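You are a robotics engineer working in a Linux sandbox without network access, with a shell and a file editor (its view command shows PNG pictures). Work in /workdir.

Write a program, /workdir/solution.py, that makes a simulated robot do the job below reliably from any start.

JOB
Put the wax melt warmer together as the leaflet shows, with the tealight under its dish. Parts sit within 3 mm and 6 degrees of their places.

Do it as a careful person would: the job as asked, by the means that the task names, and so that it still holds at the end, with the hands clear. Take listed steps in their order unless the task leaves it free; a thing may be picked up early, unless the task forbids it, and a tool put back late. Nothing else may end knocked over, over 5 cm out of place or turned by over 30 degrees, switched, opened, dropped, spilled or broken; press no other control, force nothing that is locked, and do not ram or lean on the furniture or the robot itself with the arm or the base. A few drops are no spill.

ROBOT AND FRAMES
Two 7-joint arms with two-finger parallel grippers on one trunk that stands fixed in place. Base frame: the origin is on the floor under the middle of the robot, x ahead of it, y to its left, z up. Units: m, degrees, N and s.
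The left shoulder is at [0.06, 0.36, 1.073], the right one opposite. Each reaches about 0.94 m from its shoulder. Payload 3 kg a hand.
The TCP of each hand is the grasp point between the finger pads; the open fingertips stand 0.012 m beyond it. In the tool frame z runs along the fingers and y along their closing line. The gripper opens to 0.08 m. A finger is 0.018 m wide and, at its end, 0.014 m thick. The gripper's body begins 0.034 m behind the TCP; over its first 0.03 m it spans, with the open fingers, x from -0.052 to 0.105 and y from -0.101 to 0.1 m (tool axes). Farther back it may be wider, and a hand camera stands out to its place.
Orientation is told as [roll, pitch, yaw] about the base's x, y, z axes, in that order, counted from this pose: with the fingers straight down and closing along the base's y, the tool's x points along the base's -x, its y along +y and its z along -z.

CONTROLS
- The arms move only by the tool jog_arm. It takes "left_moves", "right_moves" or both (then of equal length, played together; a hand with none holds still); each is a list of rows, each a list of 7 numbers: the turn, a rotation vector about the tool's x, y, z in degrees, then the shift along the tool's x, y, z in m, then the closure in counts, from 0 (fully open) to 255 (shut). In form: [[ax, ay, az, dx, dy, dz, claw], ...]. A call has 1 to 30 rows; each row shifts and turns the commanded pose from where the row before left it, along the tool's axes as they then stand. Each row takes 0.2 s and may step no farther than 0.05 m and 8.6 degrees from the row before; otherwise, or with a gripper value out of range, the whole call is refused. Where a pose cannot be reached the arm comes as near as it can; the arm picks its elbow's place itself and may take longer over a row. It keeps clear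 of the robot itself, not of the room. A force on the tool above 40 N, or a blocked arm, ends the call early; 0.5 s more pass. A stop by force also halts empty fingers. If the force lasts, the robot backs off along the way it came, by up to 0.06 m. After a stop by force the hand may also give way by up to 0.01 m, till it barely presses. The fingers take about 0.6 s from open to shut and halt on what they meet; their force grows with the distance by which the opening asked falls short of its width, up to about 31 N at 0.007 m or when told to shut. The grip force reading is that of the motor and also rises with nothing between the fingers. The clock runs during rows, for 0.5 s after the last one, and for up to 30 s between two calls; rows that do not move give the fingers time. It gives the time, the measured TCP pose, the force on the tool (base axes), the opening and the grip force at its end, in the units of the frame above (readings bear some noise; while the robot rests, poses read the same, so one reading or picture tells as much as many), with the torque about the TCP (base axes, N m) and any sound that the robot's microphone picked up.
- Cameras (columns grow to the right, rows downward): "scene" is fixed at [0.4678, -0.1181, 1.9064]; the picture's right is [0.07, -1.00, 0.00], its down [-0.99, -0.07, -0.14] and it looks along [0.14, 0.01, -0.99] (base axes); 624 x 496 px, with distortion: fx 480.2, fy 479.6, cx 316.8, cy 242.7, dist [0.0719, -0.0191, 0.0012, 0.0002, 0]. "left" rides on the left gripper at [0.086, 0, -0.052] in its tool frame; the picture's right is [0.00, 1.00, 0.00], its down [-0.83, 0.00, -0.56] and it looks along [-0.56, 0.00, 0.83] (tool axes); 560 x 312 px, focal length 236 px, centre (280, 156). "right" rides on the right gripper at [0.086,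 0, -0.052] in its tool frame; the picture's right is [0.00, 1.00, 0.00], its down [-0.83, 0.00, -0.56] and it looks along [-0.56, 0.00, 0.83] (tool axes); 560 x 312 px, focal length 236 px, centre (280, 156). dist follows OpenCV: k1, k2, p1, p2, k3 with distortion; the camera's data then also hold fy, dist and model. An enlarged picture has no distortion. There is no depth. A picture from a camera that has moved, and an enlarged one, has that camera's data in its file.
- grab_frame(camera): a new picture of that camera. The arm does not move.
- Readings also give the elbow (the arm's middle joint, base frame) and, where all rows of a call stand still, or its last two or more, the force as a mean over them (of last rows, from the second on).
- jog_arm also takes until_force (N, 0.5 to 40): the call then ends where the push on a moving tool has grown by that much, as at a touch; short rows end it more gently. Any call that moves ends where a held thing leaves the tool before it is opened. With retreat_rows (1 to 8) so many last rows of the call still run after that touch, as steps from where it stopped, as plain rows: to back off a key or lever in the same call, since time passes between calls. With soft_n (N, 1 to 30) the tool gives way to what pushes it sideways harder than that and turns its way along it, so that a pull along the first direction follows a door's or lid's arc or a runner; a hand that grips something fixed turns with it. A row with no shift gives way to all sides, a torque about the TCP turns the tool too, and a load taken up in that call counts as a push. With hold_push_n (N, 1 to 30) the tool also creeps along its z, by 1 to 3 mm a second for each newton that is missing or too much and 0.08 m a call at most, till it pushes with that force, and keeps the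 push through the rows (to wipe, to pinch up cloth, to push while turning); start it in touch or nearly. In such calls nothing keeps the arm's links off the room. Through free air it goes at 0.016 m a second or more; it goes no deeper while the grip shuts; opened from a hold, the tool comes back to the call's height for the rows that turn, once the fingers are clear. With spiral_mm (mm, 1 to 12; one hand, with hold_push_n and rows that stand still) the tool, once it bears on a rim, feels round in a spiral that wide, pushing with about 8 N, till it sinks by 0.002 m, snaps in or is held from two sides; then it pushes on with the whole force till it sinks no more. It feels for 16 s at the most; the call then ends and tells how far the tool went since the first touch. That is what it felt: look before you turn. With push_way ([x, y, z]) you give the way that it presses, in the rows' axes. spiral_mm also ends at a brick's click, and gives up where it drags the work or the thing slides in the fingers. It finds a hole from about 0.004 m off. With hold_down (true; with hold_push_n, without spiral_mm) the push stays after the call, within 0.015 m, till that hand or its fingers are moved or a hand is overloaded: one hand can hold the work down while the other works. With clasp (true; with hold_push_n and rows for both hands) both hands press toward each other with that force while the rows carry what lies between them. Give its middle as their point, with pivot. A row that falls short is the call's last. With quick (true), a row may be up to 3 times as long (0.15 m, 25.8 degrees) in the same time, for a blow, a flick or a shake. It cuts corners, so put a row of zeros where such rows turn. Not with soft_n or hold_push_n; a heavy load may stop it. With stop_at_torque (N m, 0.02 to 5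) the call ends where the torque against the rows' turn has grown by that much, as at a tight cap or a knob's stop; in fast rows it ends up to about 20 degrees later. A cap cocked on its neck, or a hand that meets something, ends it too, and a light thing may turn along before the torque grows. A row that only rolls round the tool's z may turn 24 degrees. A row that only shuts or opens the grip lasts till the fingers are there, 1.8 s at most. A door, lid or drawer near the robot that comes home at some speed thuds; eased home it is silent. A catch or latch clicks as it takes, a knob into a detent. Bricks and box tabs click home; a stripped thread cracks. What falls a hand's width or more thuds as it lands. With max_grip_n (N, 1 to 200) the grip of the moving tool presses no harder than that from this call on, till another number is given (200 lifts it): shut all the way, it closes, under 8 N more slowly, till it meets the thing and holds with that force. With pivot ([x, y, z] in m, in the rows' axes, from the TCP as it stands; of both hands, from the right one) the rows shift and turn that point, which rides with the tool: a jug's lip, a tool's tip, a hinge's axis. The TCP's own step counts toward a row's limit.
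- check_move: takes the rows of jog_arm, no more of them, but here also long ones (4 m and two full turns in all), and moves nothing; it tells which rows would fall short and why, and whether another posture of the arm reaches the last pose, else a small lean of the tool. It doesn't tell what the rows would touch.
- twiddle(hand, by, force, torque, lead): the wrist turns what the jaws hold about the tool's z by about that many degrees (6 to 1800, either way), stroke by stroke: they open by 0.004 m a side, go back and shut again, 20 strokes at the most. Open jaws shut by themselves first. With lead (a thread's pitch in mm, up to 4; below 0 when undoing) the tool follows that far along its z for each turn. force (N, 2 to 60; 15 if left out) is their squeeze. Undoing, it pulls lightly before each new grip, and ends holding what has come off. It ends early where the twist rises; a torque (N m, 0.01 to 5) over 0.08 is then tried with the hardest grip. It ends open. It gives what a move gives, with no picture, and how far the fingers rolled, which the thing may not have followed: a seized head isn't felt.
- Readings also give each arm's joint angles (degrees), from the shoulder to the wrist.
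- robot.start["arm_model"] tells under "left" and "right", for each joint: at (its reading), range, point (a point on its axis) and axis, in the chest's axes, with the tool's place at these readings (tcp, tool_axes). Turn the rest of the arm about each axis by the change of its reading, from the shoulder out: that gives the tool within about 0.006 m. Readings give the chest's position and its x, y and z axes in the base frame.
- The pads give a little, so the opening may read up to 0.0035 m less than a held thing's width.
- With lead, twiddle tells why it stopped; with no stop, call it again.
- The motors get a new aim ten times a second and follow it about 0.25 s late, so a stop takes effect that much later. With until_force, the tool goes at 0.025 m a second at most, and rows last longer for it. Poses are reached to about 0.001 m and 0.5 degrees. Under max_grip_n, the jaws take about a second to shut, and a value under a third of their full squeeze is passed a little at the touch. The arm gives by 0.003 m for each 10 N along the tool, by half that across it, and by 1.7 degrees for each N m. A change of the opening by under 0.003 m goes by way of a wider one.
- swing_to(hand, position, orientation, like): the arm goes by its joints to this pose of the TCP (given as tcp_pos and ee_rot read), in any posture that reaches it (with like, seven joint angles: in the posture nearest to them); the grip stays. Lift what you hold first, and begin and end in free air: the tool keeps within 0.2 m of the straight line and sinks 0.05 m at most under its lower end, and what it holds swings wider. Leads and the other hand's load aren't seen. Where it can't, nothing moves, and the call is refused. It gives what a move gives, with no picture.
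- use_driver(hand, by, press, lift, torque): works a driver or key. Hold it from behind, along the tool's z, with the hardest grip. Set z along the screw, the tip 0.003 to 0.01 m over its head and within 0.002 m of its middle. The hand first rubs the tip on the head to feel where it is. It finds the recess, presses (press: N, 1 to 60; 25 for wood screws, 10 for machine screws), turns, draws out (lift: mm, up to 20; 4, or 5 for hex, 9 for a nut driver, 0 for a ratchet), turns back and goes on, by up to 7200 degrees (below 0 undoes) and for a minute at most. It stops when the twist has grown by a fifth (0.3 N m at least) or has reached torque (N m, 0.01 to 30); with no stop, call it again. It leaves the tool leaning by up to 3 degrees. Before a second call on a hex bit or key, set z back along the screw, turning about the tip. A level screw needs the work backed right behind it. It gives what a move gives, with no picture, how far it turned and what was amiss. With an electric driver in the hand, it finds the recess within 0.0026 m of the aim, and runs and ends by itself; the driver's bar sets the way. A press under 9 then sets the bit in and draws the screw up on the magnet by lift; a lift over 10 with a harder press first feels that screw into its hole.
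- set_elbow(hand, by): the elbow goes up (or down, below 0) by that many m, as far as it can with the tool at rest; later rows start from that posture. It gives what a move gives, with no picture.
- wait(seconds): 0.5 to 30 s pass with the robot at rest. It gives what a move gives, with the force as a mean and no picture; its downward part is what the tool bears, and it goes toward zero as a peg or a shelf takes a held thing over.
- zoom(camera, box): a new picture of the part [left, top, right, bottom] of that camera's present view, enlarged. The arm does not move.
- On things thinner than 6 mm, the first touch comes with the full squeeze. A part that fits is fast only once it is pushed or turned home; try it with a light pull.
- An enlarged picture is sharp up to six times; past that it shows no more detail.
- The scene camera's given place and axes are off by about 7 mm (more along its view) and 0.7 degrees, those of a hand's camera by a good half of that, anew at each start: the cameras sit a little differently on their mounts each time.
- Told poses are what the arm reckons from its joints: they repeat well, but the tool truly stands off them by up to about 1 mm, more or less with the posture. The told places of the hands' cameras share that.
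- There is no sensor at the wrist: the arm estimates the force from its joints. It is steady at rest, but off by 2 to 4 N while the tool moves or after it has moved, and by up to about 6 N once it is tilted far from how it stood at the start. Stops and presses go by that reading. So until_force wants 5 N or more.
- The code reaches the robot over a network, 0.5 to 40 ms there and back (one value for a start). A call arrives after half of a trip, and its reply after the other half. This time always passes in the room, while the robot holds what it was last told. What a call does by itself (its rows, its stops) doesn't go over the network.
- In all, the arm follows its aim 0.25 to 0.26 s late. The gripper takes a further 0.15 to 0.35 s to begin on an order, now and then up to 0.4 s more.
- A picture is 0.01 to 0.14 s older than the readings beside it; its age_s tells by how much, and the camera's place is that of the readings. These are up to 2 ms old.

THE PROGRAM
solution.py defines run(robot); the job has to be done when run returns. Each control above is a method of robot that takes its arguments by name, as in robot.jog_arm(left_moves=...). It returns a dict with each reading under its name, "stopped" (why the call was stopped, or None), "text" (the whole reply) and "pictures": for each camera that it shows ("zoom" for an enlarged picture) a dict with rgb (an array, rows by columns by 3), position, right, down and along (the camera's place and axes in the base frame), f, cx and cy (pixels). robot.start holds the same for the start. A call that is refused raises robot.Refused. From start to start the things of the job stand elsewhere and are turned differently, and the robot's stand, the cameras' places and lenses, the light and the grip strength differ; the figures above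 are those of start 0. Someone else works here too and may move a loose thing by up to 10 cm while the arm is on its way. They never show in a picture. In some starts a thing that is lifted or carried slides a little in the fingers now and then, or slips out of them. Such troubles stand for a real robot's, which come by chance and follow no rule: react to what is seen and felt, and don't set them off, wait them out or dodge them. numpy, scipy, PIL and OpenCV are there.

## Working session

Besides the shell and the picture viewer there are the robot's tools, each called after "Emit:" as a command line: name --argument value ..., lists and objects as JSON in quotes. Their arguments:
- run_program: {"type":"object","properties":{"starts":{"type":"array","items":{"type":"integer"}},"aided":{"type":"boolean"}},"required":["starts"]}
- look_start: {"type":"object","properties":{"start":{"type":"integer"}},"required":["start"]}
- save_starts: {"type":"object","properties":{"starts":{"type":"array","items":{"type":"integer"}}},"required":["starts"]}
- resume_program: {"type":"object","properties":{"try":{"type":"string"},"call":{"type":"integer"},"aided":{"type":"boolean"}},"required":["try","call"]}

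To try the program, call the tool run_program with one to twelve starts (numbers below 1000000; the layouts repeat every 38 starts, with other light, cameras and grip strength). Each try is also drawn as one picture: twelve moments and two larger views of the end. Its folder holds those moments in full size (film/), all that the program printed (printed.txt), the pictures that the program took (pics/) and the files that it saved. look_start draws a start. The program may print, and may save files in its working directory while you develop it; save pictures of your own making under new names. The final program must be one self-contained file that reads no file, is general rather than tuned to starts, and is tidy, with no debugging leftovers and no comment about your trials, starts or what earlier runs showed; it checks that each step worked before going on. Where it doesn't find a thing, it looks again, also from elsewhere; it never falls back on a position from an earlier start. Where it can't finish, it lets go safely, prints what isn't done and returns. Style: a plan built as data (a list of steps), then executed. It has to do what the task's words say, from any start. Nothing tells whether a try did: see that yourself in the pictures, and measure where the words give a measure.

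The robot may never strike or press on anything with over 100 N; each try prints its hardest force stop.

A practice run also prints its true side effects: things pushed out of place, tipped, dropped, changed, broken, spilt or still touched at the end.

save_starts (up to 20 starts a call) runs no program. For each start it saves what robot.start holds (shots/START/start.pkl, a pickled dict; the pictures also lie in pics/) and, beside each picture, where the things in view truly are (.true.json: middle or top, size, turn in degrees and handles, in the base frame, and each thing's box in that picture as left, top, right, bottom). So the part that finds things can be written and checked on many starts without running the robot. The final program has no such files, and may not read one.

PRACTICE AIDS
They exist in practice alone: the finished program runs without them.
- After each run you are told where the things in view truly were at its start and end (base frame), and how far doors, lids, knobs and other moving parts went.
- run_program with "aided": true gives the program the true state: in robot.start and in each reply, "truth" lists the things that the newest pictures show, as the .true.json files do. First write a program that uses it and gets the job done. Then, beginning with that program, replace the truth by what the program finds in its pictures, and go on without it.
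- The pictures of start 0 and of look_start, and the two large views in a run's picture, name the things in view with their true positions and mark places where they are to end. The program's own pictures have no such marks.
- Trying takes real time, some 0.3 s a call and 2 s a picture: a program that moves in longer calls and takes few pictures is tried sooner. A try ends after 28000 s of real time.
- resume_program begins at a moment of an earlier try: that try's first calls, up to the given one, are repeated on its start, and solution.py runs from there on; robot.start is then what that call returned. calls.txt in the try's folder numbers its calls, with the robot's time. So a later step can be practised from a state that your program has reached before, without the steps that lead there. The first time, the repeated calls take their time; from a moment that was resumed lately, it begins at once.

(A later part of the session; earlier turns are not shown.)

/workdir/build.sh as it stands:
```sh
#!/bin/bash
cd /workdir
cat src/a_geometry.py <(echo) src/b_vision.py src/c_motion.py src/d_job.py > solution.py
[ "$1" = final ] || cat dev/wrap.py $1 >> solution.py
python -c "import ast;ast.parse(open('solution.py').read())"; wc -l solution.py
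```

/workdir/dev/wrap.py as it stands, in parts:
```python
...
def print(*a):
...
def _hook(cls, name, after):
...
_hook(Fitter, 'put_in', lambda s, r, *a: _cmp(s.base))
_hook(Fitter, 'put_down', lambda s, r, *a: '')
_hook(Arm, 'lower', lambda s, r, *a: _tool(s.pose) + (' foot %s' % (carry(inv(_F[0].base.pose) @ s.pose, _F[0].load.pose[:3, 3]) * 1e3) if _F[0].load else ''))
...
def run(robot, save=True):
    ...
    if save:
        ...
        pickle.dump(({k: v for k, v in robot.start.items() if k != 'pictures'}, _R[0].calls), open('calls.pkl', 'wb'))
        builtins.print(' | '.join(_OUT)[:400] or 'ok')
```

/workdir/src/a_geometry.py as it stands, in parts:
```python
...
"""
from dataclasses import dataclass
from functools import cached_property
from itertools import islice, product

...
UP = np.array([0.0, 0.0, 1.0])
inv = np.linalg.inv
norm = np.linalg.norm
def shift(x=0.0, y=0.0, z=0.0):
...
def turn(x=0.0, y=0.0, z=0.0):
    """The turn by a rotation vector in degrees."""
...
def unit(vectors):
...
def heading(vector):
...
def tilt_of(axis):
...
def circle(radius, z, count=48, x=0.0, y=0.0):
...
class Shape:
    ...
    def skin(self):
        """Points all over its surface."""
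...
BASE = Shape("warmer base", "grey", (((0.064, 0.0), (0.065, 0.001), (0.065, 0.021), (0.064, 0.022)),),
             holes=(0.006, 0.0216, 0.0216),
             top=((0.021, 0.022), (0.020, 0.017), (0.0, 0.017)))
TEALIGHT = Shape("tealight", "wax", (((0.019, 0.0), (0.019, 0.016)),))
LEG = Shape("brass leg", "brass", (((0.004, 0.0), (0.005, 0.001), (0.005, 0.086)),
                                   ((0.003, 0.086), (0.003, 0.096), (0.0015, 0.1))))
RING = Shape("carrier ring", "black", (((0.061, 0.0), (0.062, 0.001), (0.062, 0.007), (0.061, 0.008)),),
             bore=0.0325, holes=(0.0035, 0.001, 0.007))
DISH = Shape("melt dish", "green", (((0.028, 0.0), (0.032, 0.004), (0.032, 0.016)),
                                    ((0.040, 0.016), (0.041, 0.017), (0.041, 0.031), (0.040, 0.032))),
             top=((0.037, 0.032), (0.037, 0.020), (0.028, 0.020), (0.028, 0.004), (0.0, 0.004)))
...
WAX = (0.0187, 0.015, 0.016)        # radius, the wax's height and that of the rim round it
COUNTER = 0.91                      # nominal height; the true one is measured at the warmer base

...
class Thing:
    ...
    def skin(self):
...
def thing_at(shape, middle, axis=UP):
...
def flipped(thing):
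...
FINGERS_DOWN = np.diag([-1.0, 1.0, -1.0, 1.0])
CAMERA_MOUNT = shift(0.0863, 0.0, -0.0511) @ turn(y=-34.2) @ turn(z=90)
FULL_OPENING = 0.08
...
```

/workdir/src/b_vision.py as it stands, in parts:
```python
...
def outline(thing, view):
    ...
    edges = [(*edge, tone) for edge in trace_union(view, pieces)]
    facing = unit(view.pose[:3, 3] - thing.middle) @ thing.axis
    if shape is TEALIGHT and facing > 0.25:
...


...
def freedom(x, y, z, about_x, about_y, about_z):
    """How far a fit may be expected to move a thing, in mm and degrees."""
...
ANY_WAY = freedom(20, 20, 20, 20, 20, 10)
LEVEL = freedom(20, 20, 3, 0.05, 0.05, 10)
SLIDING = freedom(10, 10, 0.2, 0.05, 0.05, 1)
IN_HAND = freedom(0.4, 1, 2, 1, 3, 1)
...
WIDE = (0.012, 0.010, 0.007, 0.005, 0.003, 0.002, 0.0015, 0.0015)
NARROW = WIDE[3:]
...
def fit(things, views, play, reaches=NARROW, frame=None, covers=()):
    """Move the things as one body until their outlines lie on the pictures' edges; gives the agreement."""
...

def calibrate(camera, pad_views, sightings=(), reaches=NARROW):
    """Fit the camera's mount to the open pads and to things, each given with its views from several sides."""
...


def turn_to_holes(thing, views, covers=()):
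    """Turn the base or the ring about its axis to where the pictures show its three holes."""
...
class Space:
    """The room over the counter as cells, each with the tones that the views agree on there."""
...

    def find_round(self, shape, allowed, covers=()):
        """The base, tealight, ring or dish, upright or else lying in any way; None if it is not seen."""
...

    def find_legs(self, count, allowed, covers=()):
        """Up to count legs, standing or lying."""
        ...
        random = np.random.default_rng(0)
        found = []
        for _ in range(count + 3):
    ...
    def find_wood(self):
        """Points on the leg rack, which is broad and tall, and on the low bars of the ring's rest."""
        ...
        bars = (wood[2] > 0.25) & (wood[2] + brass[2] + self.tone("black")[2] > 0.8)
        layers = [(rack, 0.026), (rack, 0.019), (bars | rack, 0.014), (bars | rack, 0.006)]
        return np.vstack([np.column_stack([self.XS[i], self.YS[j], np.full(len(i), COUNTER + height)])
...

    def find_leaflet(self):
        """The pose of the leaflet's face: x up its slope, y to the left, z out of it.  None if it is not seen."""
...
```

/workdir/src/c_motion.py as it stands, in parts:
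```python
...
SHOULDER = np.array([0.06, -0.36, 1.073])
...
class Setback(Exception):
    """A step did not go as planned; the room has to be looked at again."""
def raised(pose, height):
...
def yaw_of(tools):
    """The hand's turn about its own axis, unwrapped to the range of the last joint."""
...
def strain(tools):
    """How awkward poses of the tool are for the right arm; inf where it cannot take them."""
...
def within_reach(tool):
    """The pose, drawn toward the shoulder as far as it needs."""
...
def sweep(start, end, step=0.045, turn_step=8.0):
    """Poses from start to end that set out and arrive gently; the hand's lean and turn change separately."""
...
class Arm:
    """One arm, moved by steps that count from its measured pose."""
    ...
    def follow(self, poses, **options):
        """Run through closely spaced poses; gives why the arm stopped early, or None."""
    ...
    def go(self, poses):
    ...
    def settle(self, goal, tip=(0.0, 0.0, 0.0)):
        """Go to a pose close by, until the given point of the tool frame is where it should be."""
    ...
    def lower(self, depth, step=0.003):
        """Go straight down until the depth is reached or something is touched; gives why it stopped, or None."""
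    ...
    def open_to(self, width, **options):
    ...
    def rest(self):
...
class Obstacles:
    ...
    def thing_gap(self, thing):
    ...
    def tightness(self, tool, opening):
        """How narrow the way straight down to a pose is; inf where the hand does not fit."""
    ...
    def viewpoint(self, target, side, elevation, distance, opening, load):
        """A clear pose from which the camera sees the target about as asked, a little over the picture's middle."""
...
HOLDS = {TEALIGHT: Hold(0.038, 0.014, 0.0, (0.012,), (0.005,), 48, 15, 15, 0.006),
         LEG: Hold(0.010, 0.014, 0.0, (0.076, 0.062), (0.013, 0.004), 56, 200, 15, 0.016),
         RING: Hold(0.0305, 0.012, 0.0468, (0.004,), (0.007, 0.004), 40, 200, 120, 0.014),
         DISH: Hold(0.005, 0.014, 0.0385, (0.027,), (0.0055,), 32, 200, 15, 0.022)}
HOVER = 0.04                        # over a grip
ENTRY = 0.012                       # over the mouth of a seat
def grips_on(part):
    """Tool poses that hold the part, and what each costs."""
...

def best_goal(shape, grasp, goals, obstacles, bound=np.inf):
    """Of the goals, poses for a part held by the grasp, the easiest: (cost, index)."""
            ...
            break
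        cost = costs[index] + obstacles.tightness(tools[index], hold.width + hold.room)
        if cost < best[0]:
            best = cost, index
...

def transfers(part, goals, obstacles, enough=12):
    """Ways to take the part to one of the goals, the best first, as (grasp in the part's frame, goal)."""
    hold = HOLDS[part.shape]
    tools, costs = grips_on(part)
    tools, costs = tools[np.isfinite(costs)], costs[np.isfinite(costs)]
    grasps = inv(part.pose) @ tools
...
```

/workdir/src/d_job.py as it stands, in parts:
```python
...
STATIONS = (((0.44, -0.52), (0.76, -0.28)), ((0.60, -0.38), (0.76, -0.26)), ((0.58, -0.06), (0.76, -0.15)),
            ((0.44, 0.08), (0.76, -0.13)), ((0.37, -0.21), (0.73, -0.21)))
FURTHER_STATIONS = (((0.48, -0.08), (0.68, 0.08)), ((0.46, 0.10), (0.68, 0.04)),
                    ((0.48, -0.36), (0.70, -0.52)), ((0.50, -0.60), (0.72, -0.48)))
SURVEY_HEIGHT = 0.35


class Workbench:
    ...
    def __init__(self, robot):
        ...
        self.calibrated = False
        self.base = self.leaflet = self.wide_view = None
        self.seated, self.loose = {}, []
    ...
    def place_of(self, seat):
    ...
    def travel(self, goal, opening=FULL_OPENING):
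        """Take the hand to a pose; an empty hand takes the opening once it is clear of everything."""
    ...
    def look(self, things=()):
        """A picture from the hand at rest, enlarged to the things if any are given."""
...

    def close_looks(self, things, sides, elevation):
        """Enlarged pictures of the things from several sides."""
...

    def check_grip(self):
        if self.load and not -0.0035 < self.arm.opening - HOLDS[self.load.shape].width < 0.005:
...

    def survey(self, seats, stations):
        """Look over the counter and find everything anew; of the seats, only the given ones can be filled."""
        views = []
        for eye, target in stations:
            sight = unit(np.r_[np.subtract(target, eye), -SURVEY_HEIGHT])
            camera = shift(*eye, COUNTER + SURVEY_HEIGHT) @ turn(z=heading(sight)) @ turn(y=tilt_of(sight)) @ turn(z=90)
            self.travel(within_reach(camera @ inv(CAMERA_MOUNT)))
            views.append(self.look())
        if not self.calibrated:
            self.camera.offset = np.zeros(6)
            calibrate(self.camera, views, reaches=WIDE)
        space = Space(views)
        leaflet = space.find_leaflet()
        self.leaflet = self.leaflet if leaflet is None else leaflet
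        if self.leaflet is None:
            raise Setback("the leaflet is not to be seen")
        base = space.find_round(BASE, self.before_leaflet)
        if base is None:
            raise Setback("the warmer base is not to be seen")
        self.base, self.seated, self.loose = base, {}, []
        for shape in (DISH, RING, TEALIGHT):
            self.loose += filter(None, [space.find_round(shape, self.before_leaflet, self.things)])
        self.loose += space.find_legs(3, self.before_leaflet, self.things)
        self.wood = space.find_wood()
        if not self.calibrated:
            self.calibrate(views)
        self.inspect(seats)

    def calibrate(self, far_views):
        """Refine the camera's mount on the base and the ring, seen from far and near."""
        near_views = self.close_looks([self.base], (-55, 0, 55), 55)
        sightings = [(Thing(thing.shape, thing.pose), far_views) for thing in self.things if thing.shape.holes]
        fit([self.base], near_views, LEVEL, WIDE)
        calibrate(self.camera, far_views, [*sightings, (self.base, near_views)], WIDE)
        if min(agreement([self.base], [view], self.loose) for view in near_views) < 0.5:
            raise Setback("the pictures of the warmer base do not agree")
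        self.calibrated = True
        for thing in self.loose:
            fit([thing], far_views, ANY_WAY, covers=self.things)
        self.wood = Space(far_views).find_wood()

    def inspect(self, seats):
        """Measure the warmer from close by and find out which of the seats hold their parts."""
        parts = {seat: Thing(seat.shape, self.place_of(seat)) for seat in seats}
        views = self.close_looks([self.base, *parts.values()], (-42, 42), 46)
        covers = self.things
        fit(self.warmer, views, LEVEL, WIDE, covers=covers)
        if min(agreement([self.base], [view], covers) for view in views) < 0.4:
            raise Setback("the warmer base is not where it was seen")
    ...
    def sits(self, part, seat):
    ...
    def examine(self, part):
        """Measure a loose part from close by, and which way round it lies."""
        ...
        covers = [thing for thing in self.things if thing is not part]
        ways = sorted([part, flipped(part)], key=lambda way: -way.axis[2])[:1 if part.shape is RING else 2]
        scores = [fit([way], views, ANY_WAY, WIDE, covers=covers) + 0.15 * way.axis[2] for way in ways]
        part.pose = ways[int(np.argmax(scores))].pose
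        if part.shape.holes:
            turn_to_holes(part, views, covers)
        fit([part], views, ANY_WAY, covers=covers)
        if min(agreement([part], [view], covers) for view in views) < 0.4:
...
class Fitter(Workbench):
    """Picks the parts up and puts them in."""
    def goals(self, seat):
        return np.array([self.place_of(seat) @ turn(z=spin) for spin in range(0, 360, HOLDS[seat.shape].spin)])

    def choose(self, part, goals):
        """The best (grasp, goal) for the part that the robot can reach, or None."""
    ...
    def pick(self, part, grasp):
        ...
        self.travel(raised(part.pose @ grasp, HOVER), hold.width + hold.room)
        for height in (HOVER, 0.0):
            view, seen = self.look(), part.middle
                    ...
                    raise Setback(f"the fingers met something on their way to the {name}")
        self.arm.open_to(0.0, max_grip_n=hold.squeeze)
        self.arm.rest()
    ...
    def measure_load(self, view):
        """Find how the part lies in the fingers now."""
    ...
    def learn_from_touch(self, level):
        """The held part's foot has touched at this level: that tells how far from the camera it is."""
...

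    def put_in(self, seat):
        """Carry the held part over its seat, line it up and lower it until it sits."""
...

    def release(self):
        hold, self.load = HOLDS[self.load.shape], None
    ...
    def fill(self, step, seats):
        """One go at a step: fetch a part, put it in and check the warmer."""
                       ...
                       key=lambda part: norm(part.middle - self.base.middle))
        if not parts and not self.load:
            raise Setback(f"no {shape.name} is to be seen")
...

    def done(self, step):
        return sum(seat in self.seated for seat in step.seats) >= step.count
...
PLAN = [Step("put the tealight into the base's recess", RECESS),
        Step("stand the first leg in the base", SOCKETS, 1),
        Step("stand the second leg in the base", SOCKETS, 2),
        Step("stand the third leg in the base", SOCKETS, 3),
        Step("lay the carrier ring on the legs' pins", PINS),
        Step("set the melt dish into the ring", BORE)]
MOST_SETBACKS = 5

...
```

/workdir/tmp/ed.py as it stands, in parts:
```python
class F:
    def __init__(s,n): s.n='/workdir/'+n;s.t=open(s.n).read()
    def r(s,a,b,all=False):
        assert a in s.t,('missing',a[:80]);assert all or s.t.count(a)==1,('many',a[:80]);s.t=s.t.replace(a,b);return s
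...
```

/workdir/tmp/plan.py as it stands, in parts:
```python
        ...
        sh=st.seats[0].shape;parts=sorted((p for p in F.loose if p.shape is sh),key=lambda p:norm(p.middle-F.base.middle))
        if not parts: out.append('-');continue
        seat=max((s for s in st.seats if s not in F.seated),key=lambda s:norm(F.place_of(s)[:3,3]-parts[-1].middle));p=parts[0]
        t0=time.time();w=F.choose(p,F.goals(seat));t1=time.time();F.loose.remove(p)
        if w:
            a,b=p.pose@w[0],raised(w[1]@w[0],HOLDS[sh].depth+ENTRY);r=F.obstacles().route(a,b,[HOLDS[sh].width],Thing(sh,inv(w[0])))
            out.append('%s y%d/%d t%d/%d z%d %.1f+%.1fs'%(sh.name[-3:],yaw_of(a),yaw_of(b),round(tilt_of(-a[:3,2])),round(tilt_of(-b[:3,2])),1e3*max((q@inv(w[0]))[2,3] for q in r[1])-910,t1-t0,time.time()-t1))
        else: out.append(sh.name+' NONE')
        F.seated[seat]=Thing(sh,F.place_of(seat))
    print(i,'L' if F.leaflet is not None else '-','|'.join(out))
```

View /workdir/tmp/a.png

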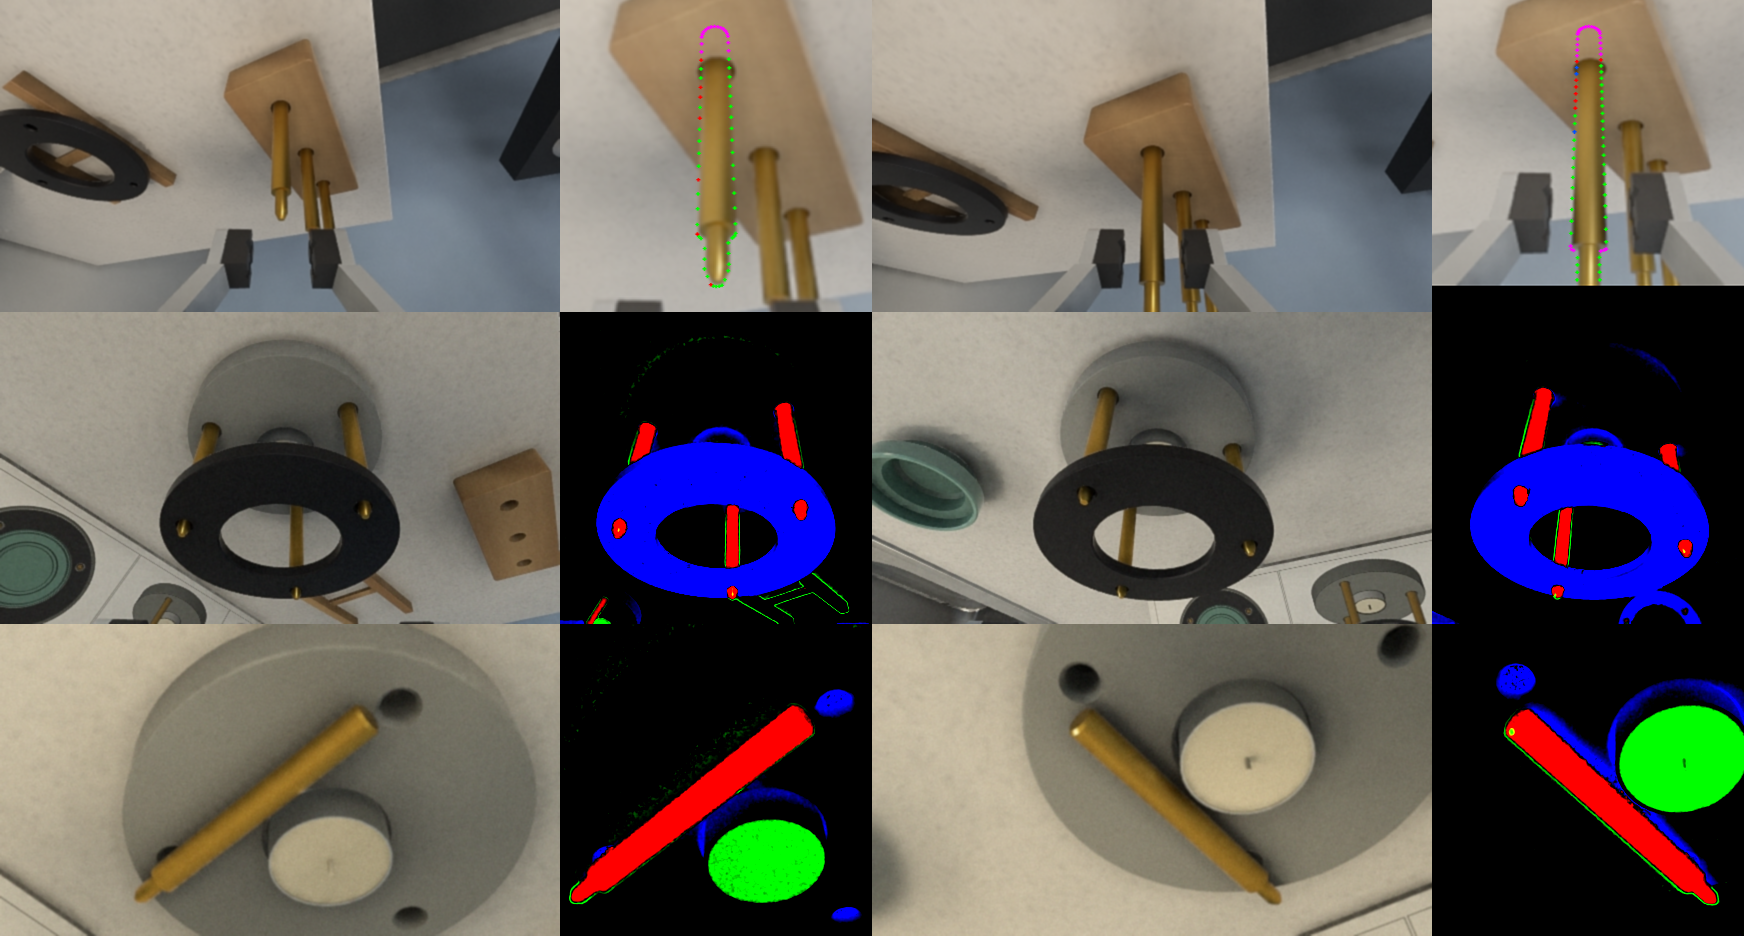

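```bash
cd /workdir && cat > tmp/e.py <<'E'
from ed import *
with F(A) as f:
    f.r('''COUNTER = 0.91 ''','''RACK_HEIGHT = 0.026
COUNTER = 0.91 ''')
with F(B) as f:
    f.r('''    facing = unit(''','''    if shape is LEG and thing.axis[2] > 0.95:       # its foot may be hidden in the rack
        edges = [(points[above], normals[above], tone) for points, normals, _ in edges
                 for above in [points[:, 2] > COUNTER + RACK_HEIGHT + 0.002]]
    facing = unit(''')
    f.r("LEVEL = freedom(20, 20, 3, 0.05, 0.05, 10)","LEVEL = freedom(20, 20, 3, 0.005, 0.005, 10)")
    f.r("SLIDING = freedom(10, 10, 0.2, 0.05, 0.05, 1)","SLIDING = freedom(1, 1, 0.01, 0.005, 0.005, 0.2)")
    f.between("    def find_round","    def find_legs",'''    def find_base(self, riders, allowed):
        """The warmer base, given the parts that it bears in its own frame; None if it is not seen."""
        telling = [BASE] + [rider.shape for rider in riders if rider.shape is RING]
        spots = [islice(filter(allowed, islice(self.spots(shape), 12)), 4) for shape in telling[::-1]]
        best, best_score = None, 0.4
        for spot, aside in product(chain(*spots), [np.zeros(3), *circle(0.014, 0.0, 6)]):
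            base = Thing(BASE, shift(*(spot + aside)[:2], COUNTER))
            for reaches in (WIDE, NARROW):
                covers = [Thing(rider.shape, base.pose @ rider.pose) for rider in riders]
                turn_to_holes(base, self.views, covers)
                score = fit([base], self.views, LEVEL, reaches, covers=covers)
            if score > best_score and abs(base.pose[2, 3] - COUNTER) < 0.008:
                best, best_score = base, score
            if best_score > 0.7:
                break
        return best

    def find_round(self, shape, allowed, covers):
        """The tealight, ring or dish, upright or else lying in any way; None if it is not seen."""
        spots = list(islice(filter(allowed, islice(self.spots(shape), 12)), 4))
        leaning = [(turn(z=way) @ turn(y=tilt))[:3, 2] for tilt, step in ((180, 360), (25, 60), (55, 45), (90, 30))
                   for way in range(0, 360, step)]
        best, best_score = None, 0.4
        for spot, axis in [*product(spots, [UP]), *product(spots[:2], leaning)]:
            thing = thing_at(shape, spot - axis * shape.height / 2 * (shape is TEALIGHT), axis)
            score = fit([thing], self.views, ANY_WAY, WIDE, covers=covers)
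            if score > best_score and thing.skin[:, 2].min() > COUNTER - 0.008:
                best, best_score = thing, score
            if best_score > 0.7:
                break
        return best

''')
    f.r("layers = [(rack, 0.026),","layers = [(rack, RACK_HEIGHT),")
with F(A) as f: f.r("import islice, product","import chain, islice, product")
with F(D) as f:
    f.r("        self.base = self.leaflet = self.wide_view = None","        self.base = self.leaflet = self.wide_view = self.patch = None")
    f.between("    def close_looks","    def check_grip",'''    def close_looks(self, things, sides, elevation, distance=0.2, enlarged=True):
        """Pictures of the things from several sides."""
        points = np.vstack([thing.skin for thing in things])
        middle = (points.min(0) + points.max(0)) / 2
        opening = self.arm.opening if self.load else FULL_OPENING
        views = []
        for side in sorted(sides, reverse=bool(yaw_of(self.arm.pose) > heading(middle - SHOULDER))):
            side += self.random.uniform(-8, 8)
            self.travel(self.obstacles().viewpoint(middle, side, elevation, distance, opening, self.load))
            views.append(self.look(things if enlarged else ()))
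        return views

    def rise(self):
        """Take the hand straight up over everything."""
        pose = self.arm.pose
        if pose[2, 3] < CLEAR_HEIGHT:
            self.arm.go([within_reach(step) for step in sweep(pose, raised(pose, CLEAR_HEIGHT - pose[2, 3]), 0.02)])

''')
    f.r("SURVEY_HEIGHT = 0.35\n","SURVEY_HEIGHT = 0.35\nCLEAR_HEIGHT = COUNTER + 0.21\n")
    f.between("    def survey","    def calibrate",'''    def survey(self, seats, stations):
        """Look over the counter and find everything anew; of the seats, only the given ones can be filled."""
        self.rise()
        views = []
        for eye, target in stations:
            eye = eye + self.random.uniform(-0.015, 0.015, 2)
            sight = unit(np.r_[target - eye, -SURVEY_HEIGHT])
            camera = shift(*eye, COUNTER + SURVEY_HEIGHT) @ turn(z=heading(sight)) @ turn(y=tilt_of(sight)) @ turn(z=90)
            self.travel(within_reach(camera @ inv(CAMERA_MOUNT)))
            views.append(self.look())
        if not self.calibrated:
            self.camera.offset = np.zeros(6)
            calibrate(self.camera, views, reaches=WIDE)
        space = Space(views)
        leaflet = space.find_leaflet()
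        self.leaflet = self.leaflet if leaflet is None else leaflet
        if self.leaflet is None:
            raise Setback("the leaflet is not to be seen")
        self.find_warmer(space)
        self.loose = []
        for shape in (DISH, RING, TEALIGHT):
            if all(seat.shape is not shape for seat in self.seated):
                self.loose += filter(None, [space.find_round(shape, self.before_leaflet, self.things)])
        self.loose += space.find_legs(3, self.before_leaflet, self.things)
        self.wood = space.find_wood()
        if not self.calibrated:
            self.calibrate(views)
            points = np.vstack([thing.skin for thing in self.things])
            self.patch = points[:, :2].min(0), points[:, :2].max(0)
        self.inspect(seats)

    def find_warmer(self, space):
        """Find the base anew; which of its holes have legs is left to the next inspection."""
        seats = [seat for seat in self.seated if seat.shape is not LEG]
        base = space.find_base([Thing(seat.shape, shift(*seat.foot)) for seat in seats], self.before_leaflet)
        if base is None:
            raise Setback("the warmer base is not to be seen")
        self.base = base
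        self.seated = {seat: Thing(seat.shape, self.place_of(seat)) for seat in seats}

''')
    f.r('''        parts = {seat: Thing(seat.shape, self.place_of(seat)) for seat in seats}
        views = self.close_looks([self.base, *parts.values()], (-42, 42), 46)
        covers = self.things
        fit(self.warmer, views, LEVEL, WIDE, covers=covers)
''','''        roofed = any(seat.shape is RING for seat in seats)
        parts = [Thing(seat.shape, self.place_of(seat)) for seat in seats]
        views = self.close_looks([self.base, *parts], (-42, 42), 31 if roofed else 46)
        covers = self.things
        fit([self.base], views, LEVEL, WIDE, covers=covers)
''')
    f.between("        ways = sorted([part, flipped","        part.pose = ways",'''        ways = sorted([part, flipped(part)], key=lambda way: -way.axis[2])[:1 if part.shape is RING else 2]
        slides = (0.0, -0.009, 0.009, -0.018, 0.018) if part.shape is LEG else (0.0,)
        ways = [Thing(part.shape, way.pose @ shift(z=slide)) for way in ways for slide in slides]
        trust = 0.3 if part.shape is TEALIGHT else 0.05
        scores = [fit([way], views, ANY_WAY, WIDE, covers=covers) + trust * way.axis[2] for way in ways]
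''')
    f.between("        for height in (HOVER, 0.0):","        self.arm.open_to(0.0",'''        seen = part.middle
        if fit([part], [self.look()], SLIDING, covers=self.things) < 0.3 or norm(part.middle - seen) > 0.005:
            raise Setback(f"the {name} is no longer where it was")
        self.arm.settle(raised(part.pose @ grasp, HOVER))
        self.arm.lower(HOVER, 0.005)
        if self.arm.pose[2, 3] - (part.pose @ grasp)[2, 3] > 0.0035:
            raise Setback(f"the fingers met something on their way to the {name}")
        if fit([Thing(part.shape, part.pose)], [self.look()], SLIDING) < 0.25:
            raise Setback(f"the {name} is not between the fingers")
''')
    f.between("    def put_in","    def release",'''    def hover(self, seat):
        """Carry the held part over its seat and measure both there; gives the turn that it goes in at."""
        shape, hold = seat.shape, HOLDS[seat.shape]
        _, index = best_goal(shape, inv(self.load.pose), self.goals(seat), self.obstacles())
        if index is None:
            raise Setback(f"the {shape.name} cannot be put in as it is held")
        self.travel(raised(self.goals(seat)[index] @ inv(self.load.pose), hold.depth + ENTRY))
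        view, seen = self.look(), self.base.middle
        self.measure_load(view)
        if fit(self.warmer, [view], SLIDING, covers=self.things) < 0.35 or norm(self.base.middle - seen) > 0.004:
            raise Setback("the warmer base is no longer where it was")
        return self.goals(seat)[index] @ inv(self.load.pose)

    def put_in(self, seat):
        """Line the held part up with its seat and lower it until it sits."""
        shape, hold = seat.shape, HOLDS[seat.shape]
        for _ in range(4):
            tool = self.hover(seat)
            self.arm.settle(raised(tool, hold.depth + 0.005), self.load.pose[:3, 3])
            self.arm.lower(hold.depth + 0.011, 0.002)
            self.arm.rest()
            self.check_grip()
            if self.arm.pose[2, 3] - tool[2, 3] < 0.4 * hold.depth:
                self.seated[seat] = Thing(shape, self.place_of(seat))
                self.release()
                return
            self.learn_from_touch(self.place_of(seat)[2, 3] + hold.depth)
            self.arm.go(sweep(self.arm.pose, raised(self.arm.pose, ENTRY), 0.01))
        raise Setback(f"the {shape.name} does not go into its place")

    def resting_places(self, shape, axes, obstacles):
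        """Poses for a part on bare counter, with its axis along one of the axes; those with most room first."""
        low, high = self.patch
        spots = np.mgrid[low[0] + 0.03:high[0]:0.01, low[1] + 0.01:high[1] - 0.01:0.01, 0:1].reshape(3, -1).T
        room = obstacles.tree.query(spots + UP * (self.counter + 0.01))[0]
        score = np.minimum(room, 0.1) - 0.1 * norm(spots[:, :2] - (low + high) / 2, axis=1) - 0.1 * spots[:, 0]
        poses = []
        for _ in range(8):
            spot = spots[score.argmax()]
            score[norm(spots - spot, axis=1) < 0.04] = -np.inf
            for axis in axes:
                thing = thing_at(shape, spot, axis)
                thing.pose = raised(thing.pose, self.counter - thing.skin[:, 2].min())
                if obstacles.thing_gap(thing) > 0.012:
                    poses.append(thing.pose)
        return poses

    def lay(self, goal):
        """Set the held part down on the counter by touch."""
        self.travel(raised(goal @ inv(self.load.pose), 0.025))
        self.arm.lower(0.035)
        self.arm.rest()
        self.check_grip()
        self.loose.append(Thing(self.load.shape, self.arm.pose @ self.load.pose))
        self.release()

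    def put_down(self):
        """Free the hand: set its load down level if it can, else as it hangs."""
        self.rise()
        self.check_grip()
        shape, obstacles = self.load.shape, self.obstacles()
        for axes in ([UP, *LYING] if shape is LEG else [UP], [self.arm.pose[:3, :3] @ self.load.axis]):
            goals = spun(self.resting_places(shape, axes, obstacles), 15)
            _, index = best_goal(shape, inv(self.load.pose), goals, obstacles)
            if index is not None:
                return self.lay(goals[index])
        raise Setback(f"there is no room to set the {shape.name} down")

    def stopover(self, part, seat):
        """A (grasp, goal) that lays the part where it can be taken to its seat from, or None."""
        obstacles = self.obstacles(part)
        places = self.resting_places(part.shape, LYING if part.shape is LEG else [UP], obstacles)
        stops = [Thing(part.shape, pose) for pose in (spun(places, 30) if part.shape is RING else places)]
        for stop in sorted(stops, key=lambda stop: least_costs(stop, self.goals(seat))[2].min(initial=np.inf))[:30]:
            if transfers(stop, self.goals(seat), obstacles):
                way = self.choose(part, spun([stop.pose], HOLDS[part.shape].spin))
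                if way:
                    return way
        return None

''')
    f.r("        return np.array([self.place_of(seat) @ turn(z=spin) for spin in range(0, 360, HOLDS[seat.shape].spin)])","        return spun([self.place_of(seat)], HOLDS[seat.shape].spin)")
    f.r("CLEAR_HEIGHT = COUNTER + 0.21\n","CLEAR_HEIGHT = COUNTER + 0.21\nLYING = circle(1.0, 0.0, 12)\n")
    f.between("        if not parts and not self.load","    def done",'''        if not parts:
            raise Setback(f"no {shape.name} is to be seen")
        seat = max((seat for seat in step.seats if seat not in self.seated),
                   key=lambda seat: norm(self.place_of(seat)[:3, 3] - parts[-1].middle))
        for part in parts:
            self.examine(part)
            if way := self.choose(part, self.goals(seat)):
                self.pick(part, way[0])
                self.put_in(seat)
                return self.inspect(seats)
            if way := self.stopover(part, seat):
                self.pick(part, way[0])
                return self.lay(way[1])
        raise Setback(f"the hand cannot get at the {shape.name}")

''')
    f.between("MOST_SETBACKS = 5",None,'''MOST_GOES = 45
MOST_GOES_AT_A_STEP = 8


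def run(robot):
    left = Arm(robot, "left")
    left.follow(sweep(left.pose, shift(0.36, 0.36, 1.27) @ FINGERS_DOWN))
    fitter = Fitter(robot)
    seats, goes, setbacks = [], Counter(), 1
    step = PLAN[0]
    while step and goes[step] < MOST_GOES_AT_A_STEP:
        goes[step] += 1
        try:
            if fitter.load:
                fitter.put_down()
            if setbacks:
                fitter.survey(seats, STATIONS + FURTHER_STATIONS * (setbacks > 1))
            step = next((step for step in PLAN if not fitter.done(step)), None)
            if step:
                seats += [seat for seat in step.seats if seat not in seats]
                fitter.fill(step, seats)
            step = next((step for step in PLAN if not fitter.done(step)), None)
            setbacks = 0
        except (Setback, robot.Refused) as setback:
            print(f"Setback: {setback}")
            setbacks += 1
    for step in PLAN:
        if not fitter.done(step):
            print(f"Not done: {step.words}")
''')
with F(A) as f: f.r("from dataclasses","from collections import Counter\nfrom dataclasses")
with F(C) as f:
    f.r('''def best_goal(''','''def spun(poses, step):
    """The poses at every multiple of the angle about their axes."""
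    return np.array([pose @ turn(z=spin) for pose in poses for spin in range(0, 360, step)]).reshape(-1, 4, 4)


def least_costs(part, goals):
    """Grasps in the part's frame, what each costs, and the least that it can cost up to one of the goals."""
    tools, costs = grips_on(part)
    grasps, costs = inv(part.pose) @ tools[np.isfinite(costs)], costs[np.isfinite(costs)]
    return grasps, costs, costs + strain(raised(goals[:, None] @ grasps, HOLDS[part.shape].depth + ENTRY)).min(0)


def best_goal(''')
    f.between("    tools, costs = grips_on(part)\n    tools, costs = tools[np","    found = []","    grasps, costs, least = least_costs(part, goals)\n")
    f.r("obstacles.tightness(tools[index], hold.width + hold.room)\n        if cost < bound","obstacles.tightness(part.pose @ grasps[index], hold.width + hold.room)\n        if cost < bound")
with F(W) as f:
    f.r("_hook(Fitter, 'put_down'","_hook(Fitter, 'stopover', lambda s, r, *a: bool(r))\n_hook(Fitter, 'put_down'")
    f.r("builtins.print(' | '.join(_OUT)[:400] or 'ok')","builtins.print(' | '.join(_OUT).replace('Setback: the ', '')[:200] or 'ok')")
E
python tmp/e.py && ./build.sh
```

```text
1486 solution.py
```

Emit:
run_program --starts '[0,9,2,24,10,12]' --aided true

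```text
start 0: the program ran to its end; ended at 414 s after 284 calls; force stops 0; side effects: none; picture: runs/010_start0/film.png
truly, at the start (base frame, m): warmer base middle [0.644, -0.267, 0.921], turned 93.0 degrees; white tealight middle [0.76, -0.221, 0.921], turned 165.0 degrees; brass leg middle [0.534, -0.026, 0.964], turned -92.0 degrees; brass leg middle [0.532, -0.076, 0.964], turned -92.0 degrees; brass leg middle [0.531, -0.126, 0.964], turned -92.0 degrees; carrier ring middle [0.721, -0.018, 0.928], turned -87.0 degrees; melt dish middle [0.581, -0.438, 0.926], turned -38.0 degrees; leg rack middle [0.532, -0.076, 0.923], turned -92.0 degrees; ring rest middle [0.721, -0.018, 0.917], turned -87.0 degrees
truly, at the end (base frame, m): warmer base middle [0.644, -0.267, 0.921], turned 93.0 degrees; white tealight middle [0.645, -0.268, 0.937], turned 162.0 degrees; brass leg middle [0.667, -0.222, 0.966], turned -104.0 degrees; brass leg middle [0.594, -0.27, 0.966], turned -121.0 degrees; brass leg middle [0.672, -0.309, 0.966], turned -134.0 degrees; carrier ring middle [0.644, -0.267, 1.006], turned -147.0 degrees; melt dish middle [0.644, -0.267, 1.01], turned -20.0 degrees; leg rack middle [0.532, -0.076, 0.923], turned -92.0 degrees; ring rest middle [0.722, -0.018, 0.917], turned -87.0 degrees; leaflet middle [0.951, -0.205, 1.043], turned -97.0 degrees
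brass leg does not sit in its place

start 9: the program ran to its end; ended at 476 s after 315 calls; force stops 0; side effects: mw leg0 on the floor; picture: runs/010_start9/film.png
truly, at the start (base frame, m): warmer base middle [0.826, -0.228, 0.921], turned -93.0 degrees; white tealight middle [0.679, -0.315, 0.921], turned 69.0 degrees; brass leg middle [0.7, -0.048, 0.964], turned -84.0 degrees; brass leg middle [0.704, -0.098, 0.964], turned -84.0 degrees; brass leg middle [0.709, -0.148, 0.964], turned -84.0 degrees; carrier ring middle [0.873, -0.039, 0.928], turned -94.0 degrees; melt dish middle [0.816, -0.422, 0.926], turned 3.0 degrees; leg rack middle [0.704, -0.098, 0.923], turned -84.0 degrees; ring rest middle [0.873, -0.039, 0.917], turned -94.0 degrees
truly, at the end (base frame, m): warmer base middle [0.826, -0.228, 0.921], turned -93.0 degrees; white tealight middle [0.826, -0.229, 0.937], turned 61.0 degrees; brass leg middle [0.479, -0.48, 0.005], turned -62.0 degrees; brass leg middle [0.799, -0.27, 0.966], turned -130.0 degrees; brass leg middle [0.876, -0.231, 0.966], turned -93.0 degrees; carrier ring middle [0.873, -0.039, 0.928], turned -94.0 degrees; melt dish middle [0.816, -0.422, 0.926], turned 3.0 degrees; leg rack middle [0.742, -0.177, 0.923], turned -136.0 degrees; ring rest middle [0.873, -0.039, 0.917], turned -94.0 degrees
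brass leg has shifted in the fingers | fingers do not hold the brass leg | Setback: no brass leg is to be seen | Setback: no brass leg is to be seen | arm fell short of a pose | arm fell short of a po

start 2: the program ran to its end; ended at 489 s after 315 calls; force stops 0; side effects: mw leg0 on the floor; picture: runs/010_start2/film.png
truly, at the start (base frame, m): warmer base middle [0.68, -0.277, 0.921], turned -82.0 degrees; white tealight middle [0.75, -0.398, 0.921], turned -58.0 degrees; brass leg middle [0.542, 0.025, 0.964], turned -88.0 degrees; brass leg middle [0.544, -0.025, 0.964], turned -88.0 degrees; brass leg middle [0.545, -0.075, 0.964], turned -88.0 degrees; carrier ring middle [0.745, -0.08, 0.928], turned -86.0 degrees; melt dish middle [0.6, -0.433, 0.926], turned 53.0 degrees; leg rack middle [0.544, -0.025, 0.923], turned -88.0 degrees; ring rest middle [0.745, -0.08, 0.917], turned -86.0 degrees
truly, at the end (base frame, m): warmer base middle [0.68, -0.277, 0.921], turned -82.0 degrees; white tealight middle [0.68, -0.277, 0.937], turned -48.0 degrees; brass leg middle [-0.139, -0.414, 0.005], turned 145.0 degrees; brass leg middle [0.729, -0.271, 0.966], turned -133.0 degrees; brass leg middle [0.661, -0.323, 0.966], turned -138.0 degrees; carrier ring middle [0.745, -0.08, 0.928], turned -86.0 degrees; melt dish middle [0.6, -0.432, 0.926], turned 52.0 degrees; leg rack middle [0.584, -0.189, 0.923], turned -178.0 degrees; ring rest middle [0.745, -0.08, 0.917], turned -86.0 degrees
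fingers do not hold the brass leg | Setback: no brass leg is to be seen | Setback: no brass leg is to be seen | arm fell short of a pose | arm fell short of a pose | arm fell short of a pose | arm fel

start 24: the program ran to its end; ended at 369 s after 253 calls; force stops 0; side effects: none; picture: runs/010_start24/film.png
truly, at the start (base frame, m): warmer base middle [0.827, -0.281, 0.921], turned -6.0 degrees; white tealight middle [0.688, -0.323, 0.921], turned 178.0 degrees; brass leg middle [0.672, -0.054, 0.964], turned -88.0 degrees; brass leg middle [0.673, -0.104, 0.964], turned -88.0 degrees; brass leg middle [0.675, -0.154, 0.964], turned -88.0 degrees; carrier ring middle [0.802, -0.083, 0.928], turned -87.0 degrees; melt dish middle [0.756, -0.456, 0.926], turned -15.0 degrees
truly, at the end (base frame, m): warmer base middle [0.827, -0.281, 0.921], turned -6.0 degrees; white tealight middle [0.827, -0.28, 0.937], turned -179.0 degrees; brass leg middle [0.833, -0.231, 0.966], turned -111.0 degrees; brass leg middle [0.781, -0.301, 0.966], turned -101.0 degrees; carrier ring middle [0.827, -0.28, 1.006], turned -126.0 degrees; melt dish middle [0.826, -0.28, 1.01], turned 3.0 degrees; leg rack middle [0.673, -0.104, 0.923], turned -88.0 degrees; ring rest middle [0.802, -0.083, 0.917], turned -87.0 degrees; leaflet middle [1.044, -0.252, 1.043], turned -100.0 degrees
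truly, parts that move: sink unit cupboard door turns from 0 (shut) to 94 (open) degrees: 0 at the start, 0 to 0 on the way, 0 at the end
ok

start 10: the program ran to its end; ended at 390 s after 272 calls; force stops 0; side effects: none; picture: runs/010_start10/film.png
truly, at the start (base frame, m): warmer base middle [0.839, -0.316, 0.921], turned 11.0 degrees; white tealight middle [0.655, -0.263, 0.921], turned 14.0 degrees; brass leg middle [0.681, 0.014, 0.964], turned -88.0 degrees; brass leg middle [0.683, -0.036, 0.964], turned -88.0 degrees; brass leg middle [0.684, -0.086, 0.964], turned -88.0 degrees; carrier ring middle [0.839, -0.037, 0.928], turned -62.0 degrees; melt dish middle [0.69, -0.39, 0.926], turned 18.0 degrees; leg rack middle [0.683, -0.036, 0.923], turned -88.0 degrees
truly, at the end (base frame, m): warmer base middle [0.839, -0.316, 0.921], turned 11.0 degrees; white tealight middle [0.839, -0.316, 0.937], turned 19.0 degrees; brass leg middle [0.83, -0.266, 0.966], turned -105.0 degrees; brass leg middle [0.802, -0.348, 0.966], turned -134.0 degrees; brass leg middle [0.887, -0.332, 0.966], turned -110.0 degrees; carrier ring middle [0.84, -0.316, 1.006], turned -109.0 degrees; melt dish middle [0.84, -0.315, 1.01], turned 7.0 degrees; leaflet middle [1.08, -0.287, 1.043], turned -89.0 degrees; ring rest middle [0.842, -0.037, 0.917], turned -61.0 degrees; leg rack middle [0.683, -0.036, 0.923], turned -88.0 degrees
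truly, parts that move: sink unit cupboard door turns from 0 (shut) to 94 (open) degrees: 0 at the start, 0 to 0 on the way, 0 at the end
ok

start 12: the program ran to its end; ended at 496 s after 348 calls; force stops 0; side effects: none; picture: runs/010_start12/film.png
truly, at the start (base frame, m): warmer base middle [0.632, -0.251, 0.921], turned 79.0 degrees; white tealight middle [0.743, -0.52, 0.921], turned -127.0 degrees; brass leg middle [0.673, -0.005, 0.964], turned -88.0 degrees; brass leg middle [0.675, -0.055, 0.964], turned -88.0 degrees; brass leg middle [0.677, -0.105, 0.964], turned -88.0 degrees; carrier ring middle [0.877, -0.136, 0.928], turned -87.0 degrees; melt dish middle [0.848, -0.351, 0.926], turned -174.0 degrees; leg rack middle [0.675, -0.055, 0.923], turned -88.0 degrees
truly, at the end (base frame, m): warmer base middle [0.632, -0.251, 0.921], turned 79.0 degrees; white tealight middle [0.631, -0.251, 0.937], turned -112.0 degrees; brass leg middle [0.664, -0.213, 0.966], turned -99.0 degrees; brass leg middle [0.582, -0.242, 0.966], turned -126.0 degrees; brass leg middle [0.648, -0.298, 0.966], turned -128.0 degrees; carrier ring middle [0.632, -0.251, 1.006], turned -40.0 degrees; melt dish middle [0.631, -0.252, 1.01], turned -157.0 degrees; leg rack middle [0.675, -0.055, 0.923], turned -88.0 degrees; ring rest middle [0.877, -0.136, 0.917], turned -87.0 degrees
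truly, parts that move: sink unit cupboard door turns from 0 (shut) to 94 (open) degrees: 0 at the start, 0 to 0 on the way, 0 at the end
brass leg does not go into its place
```

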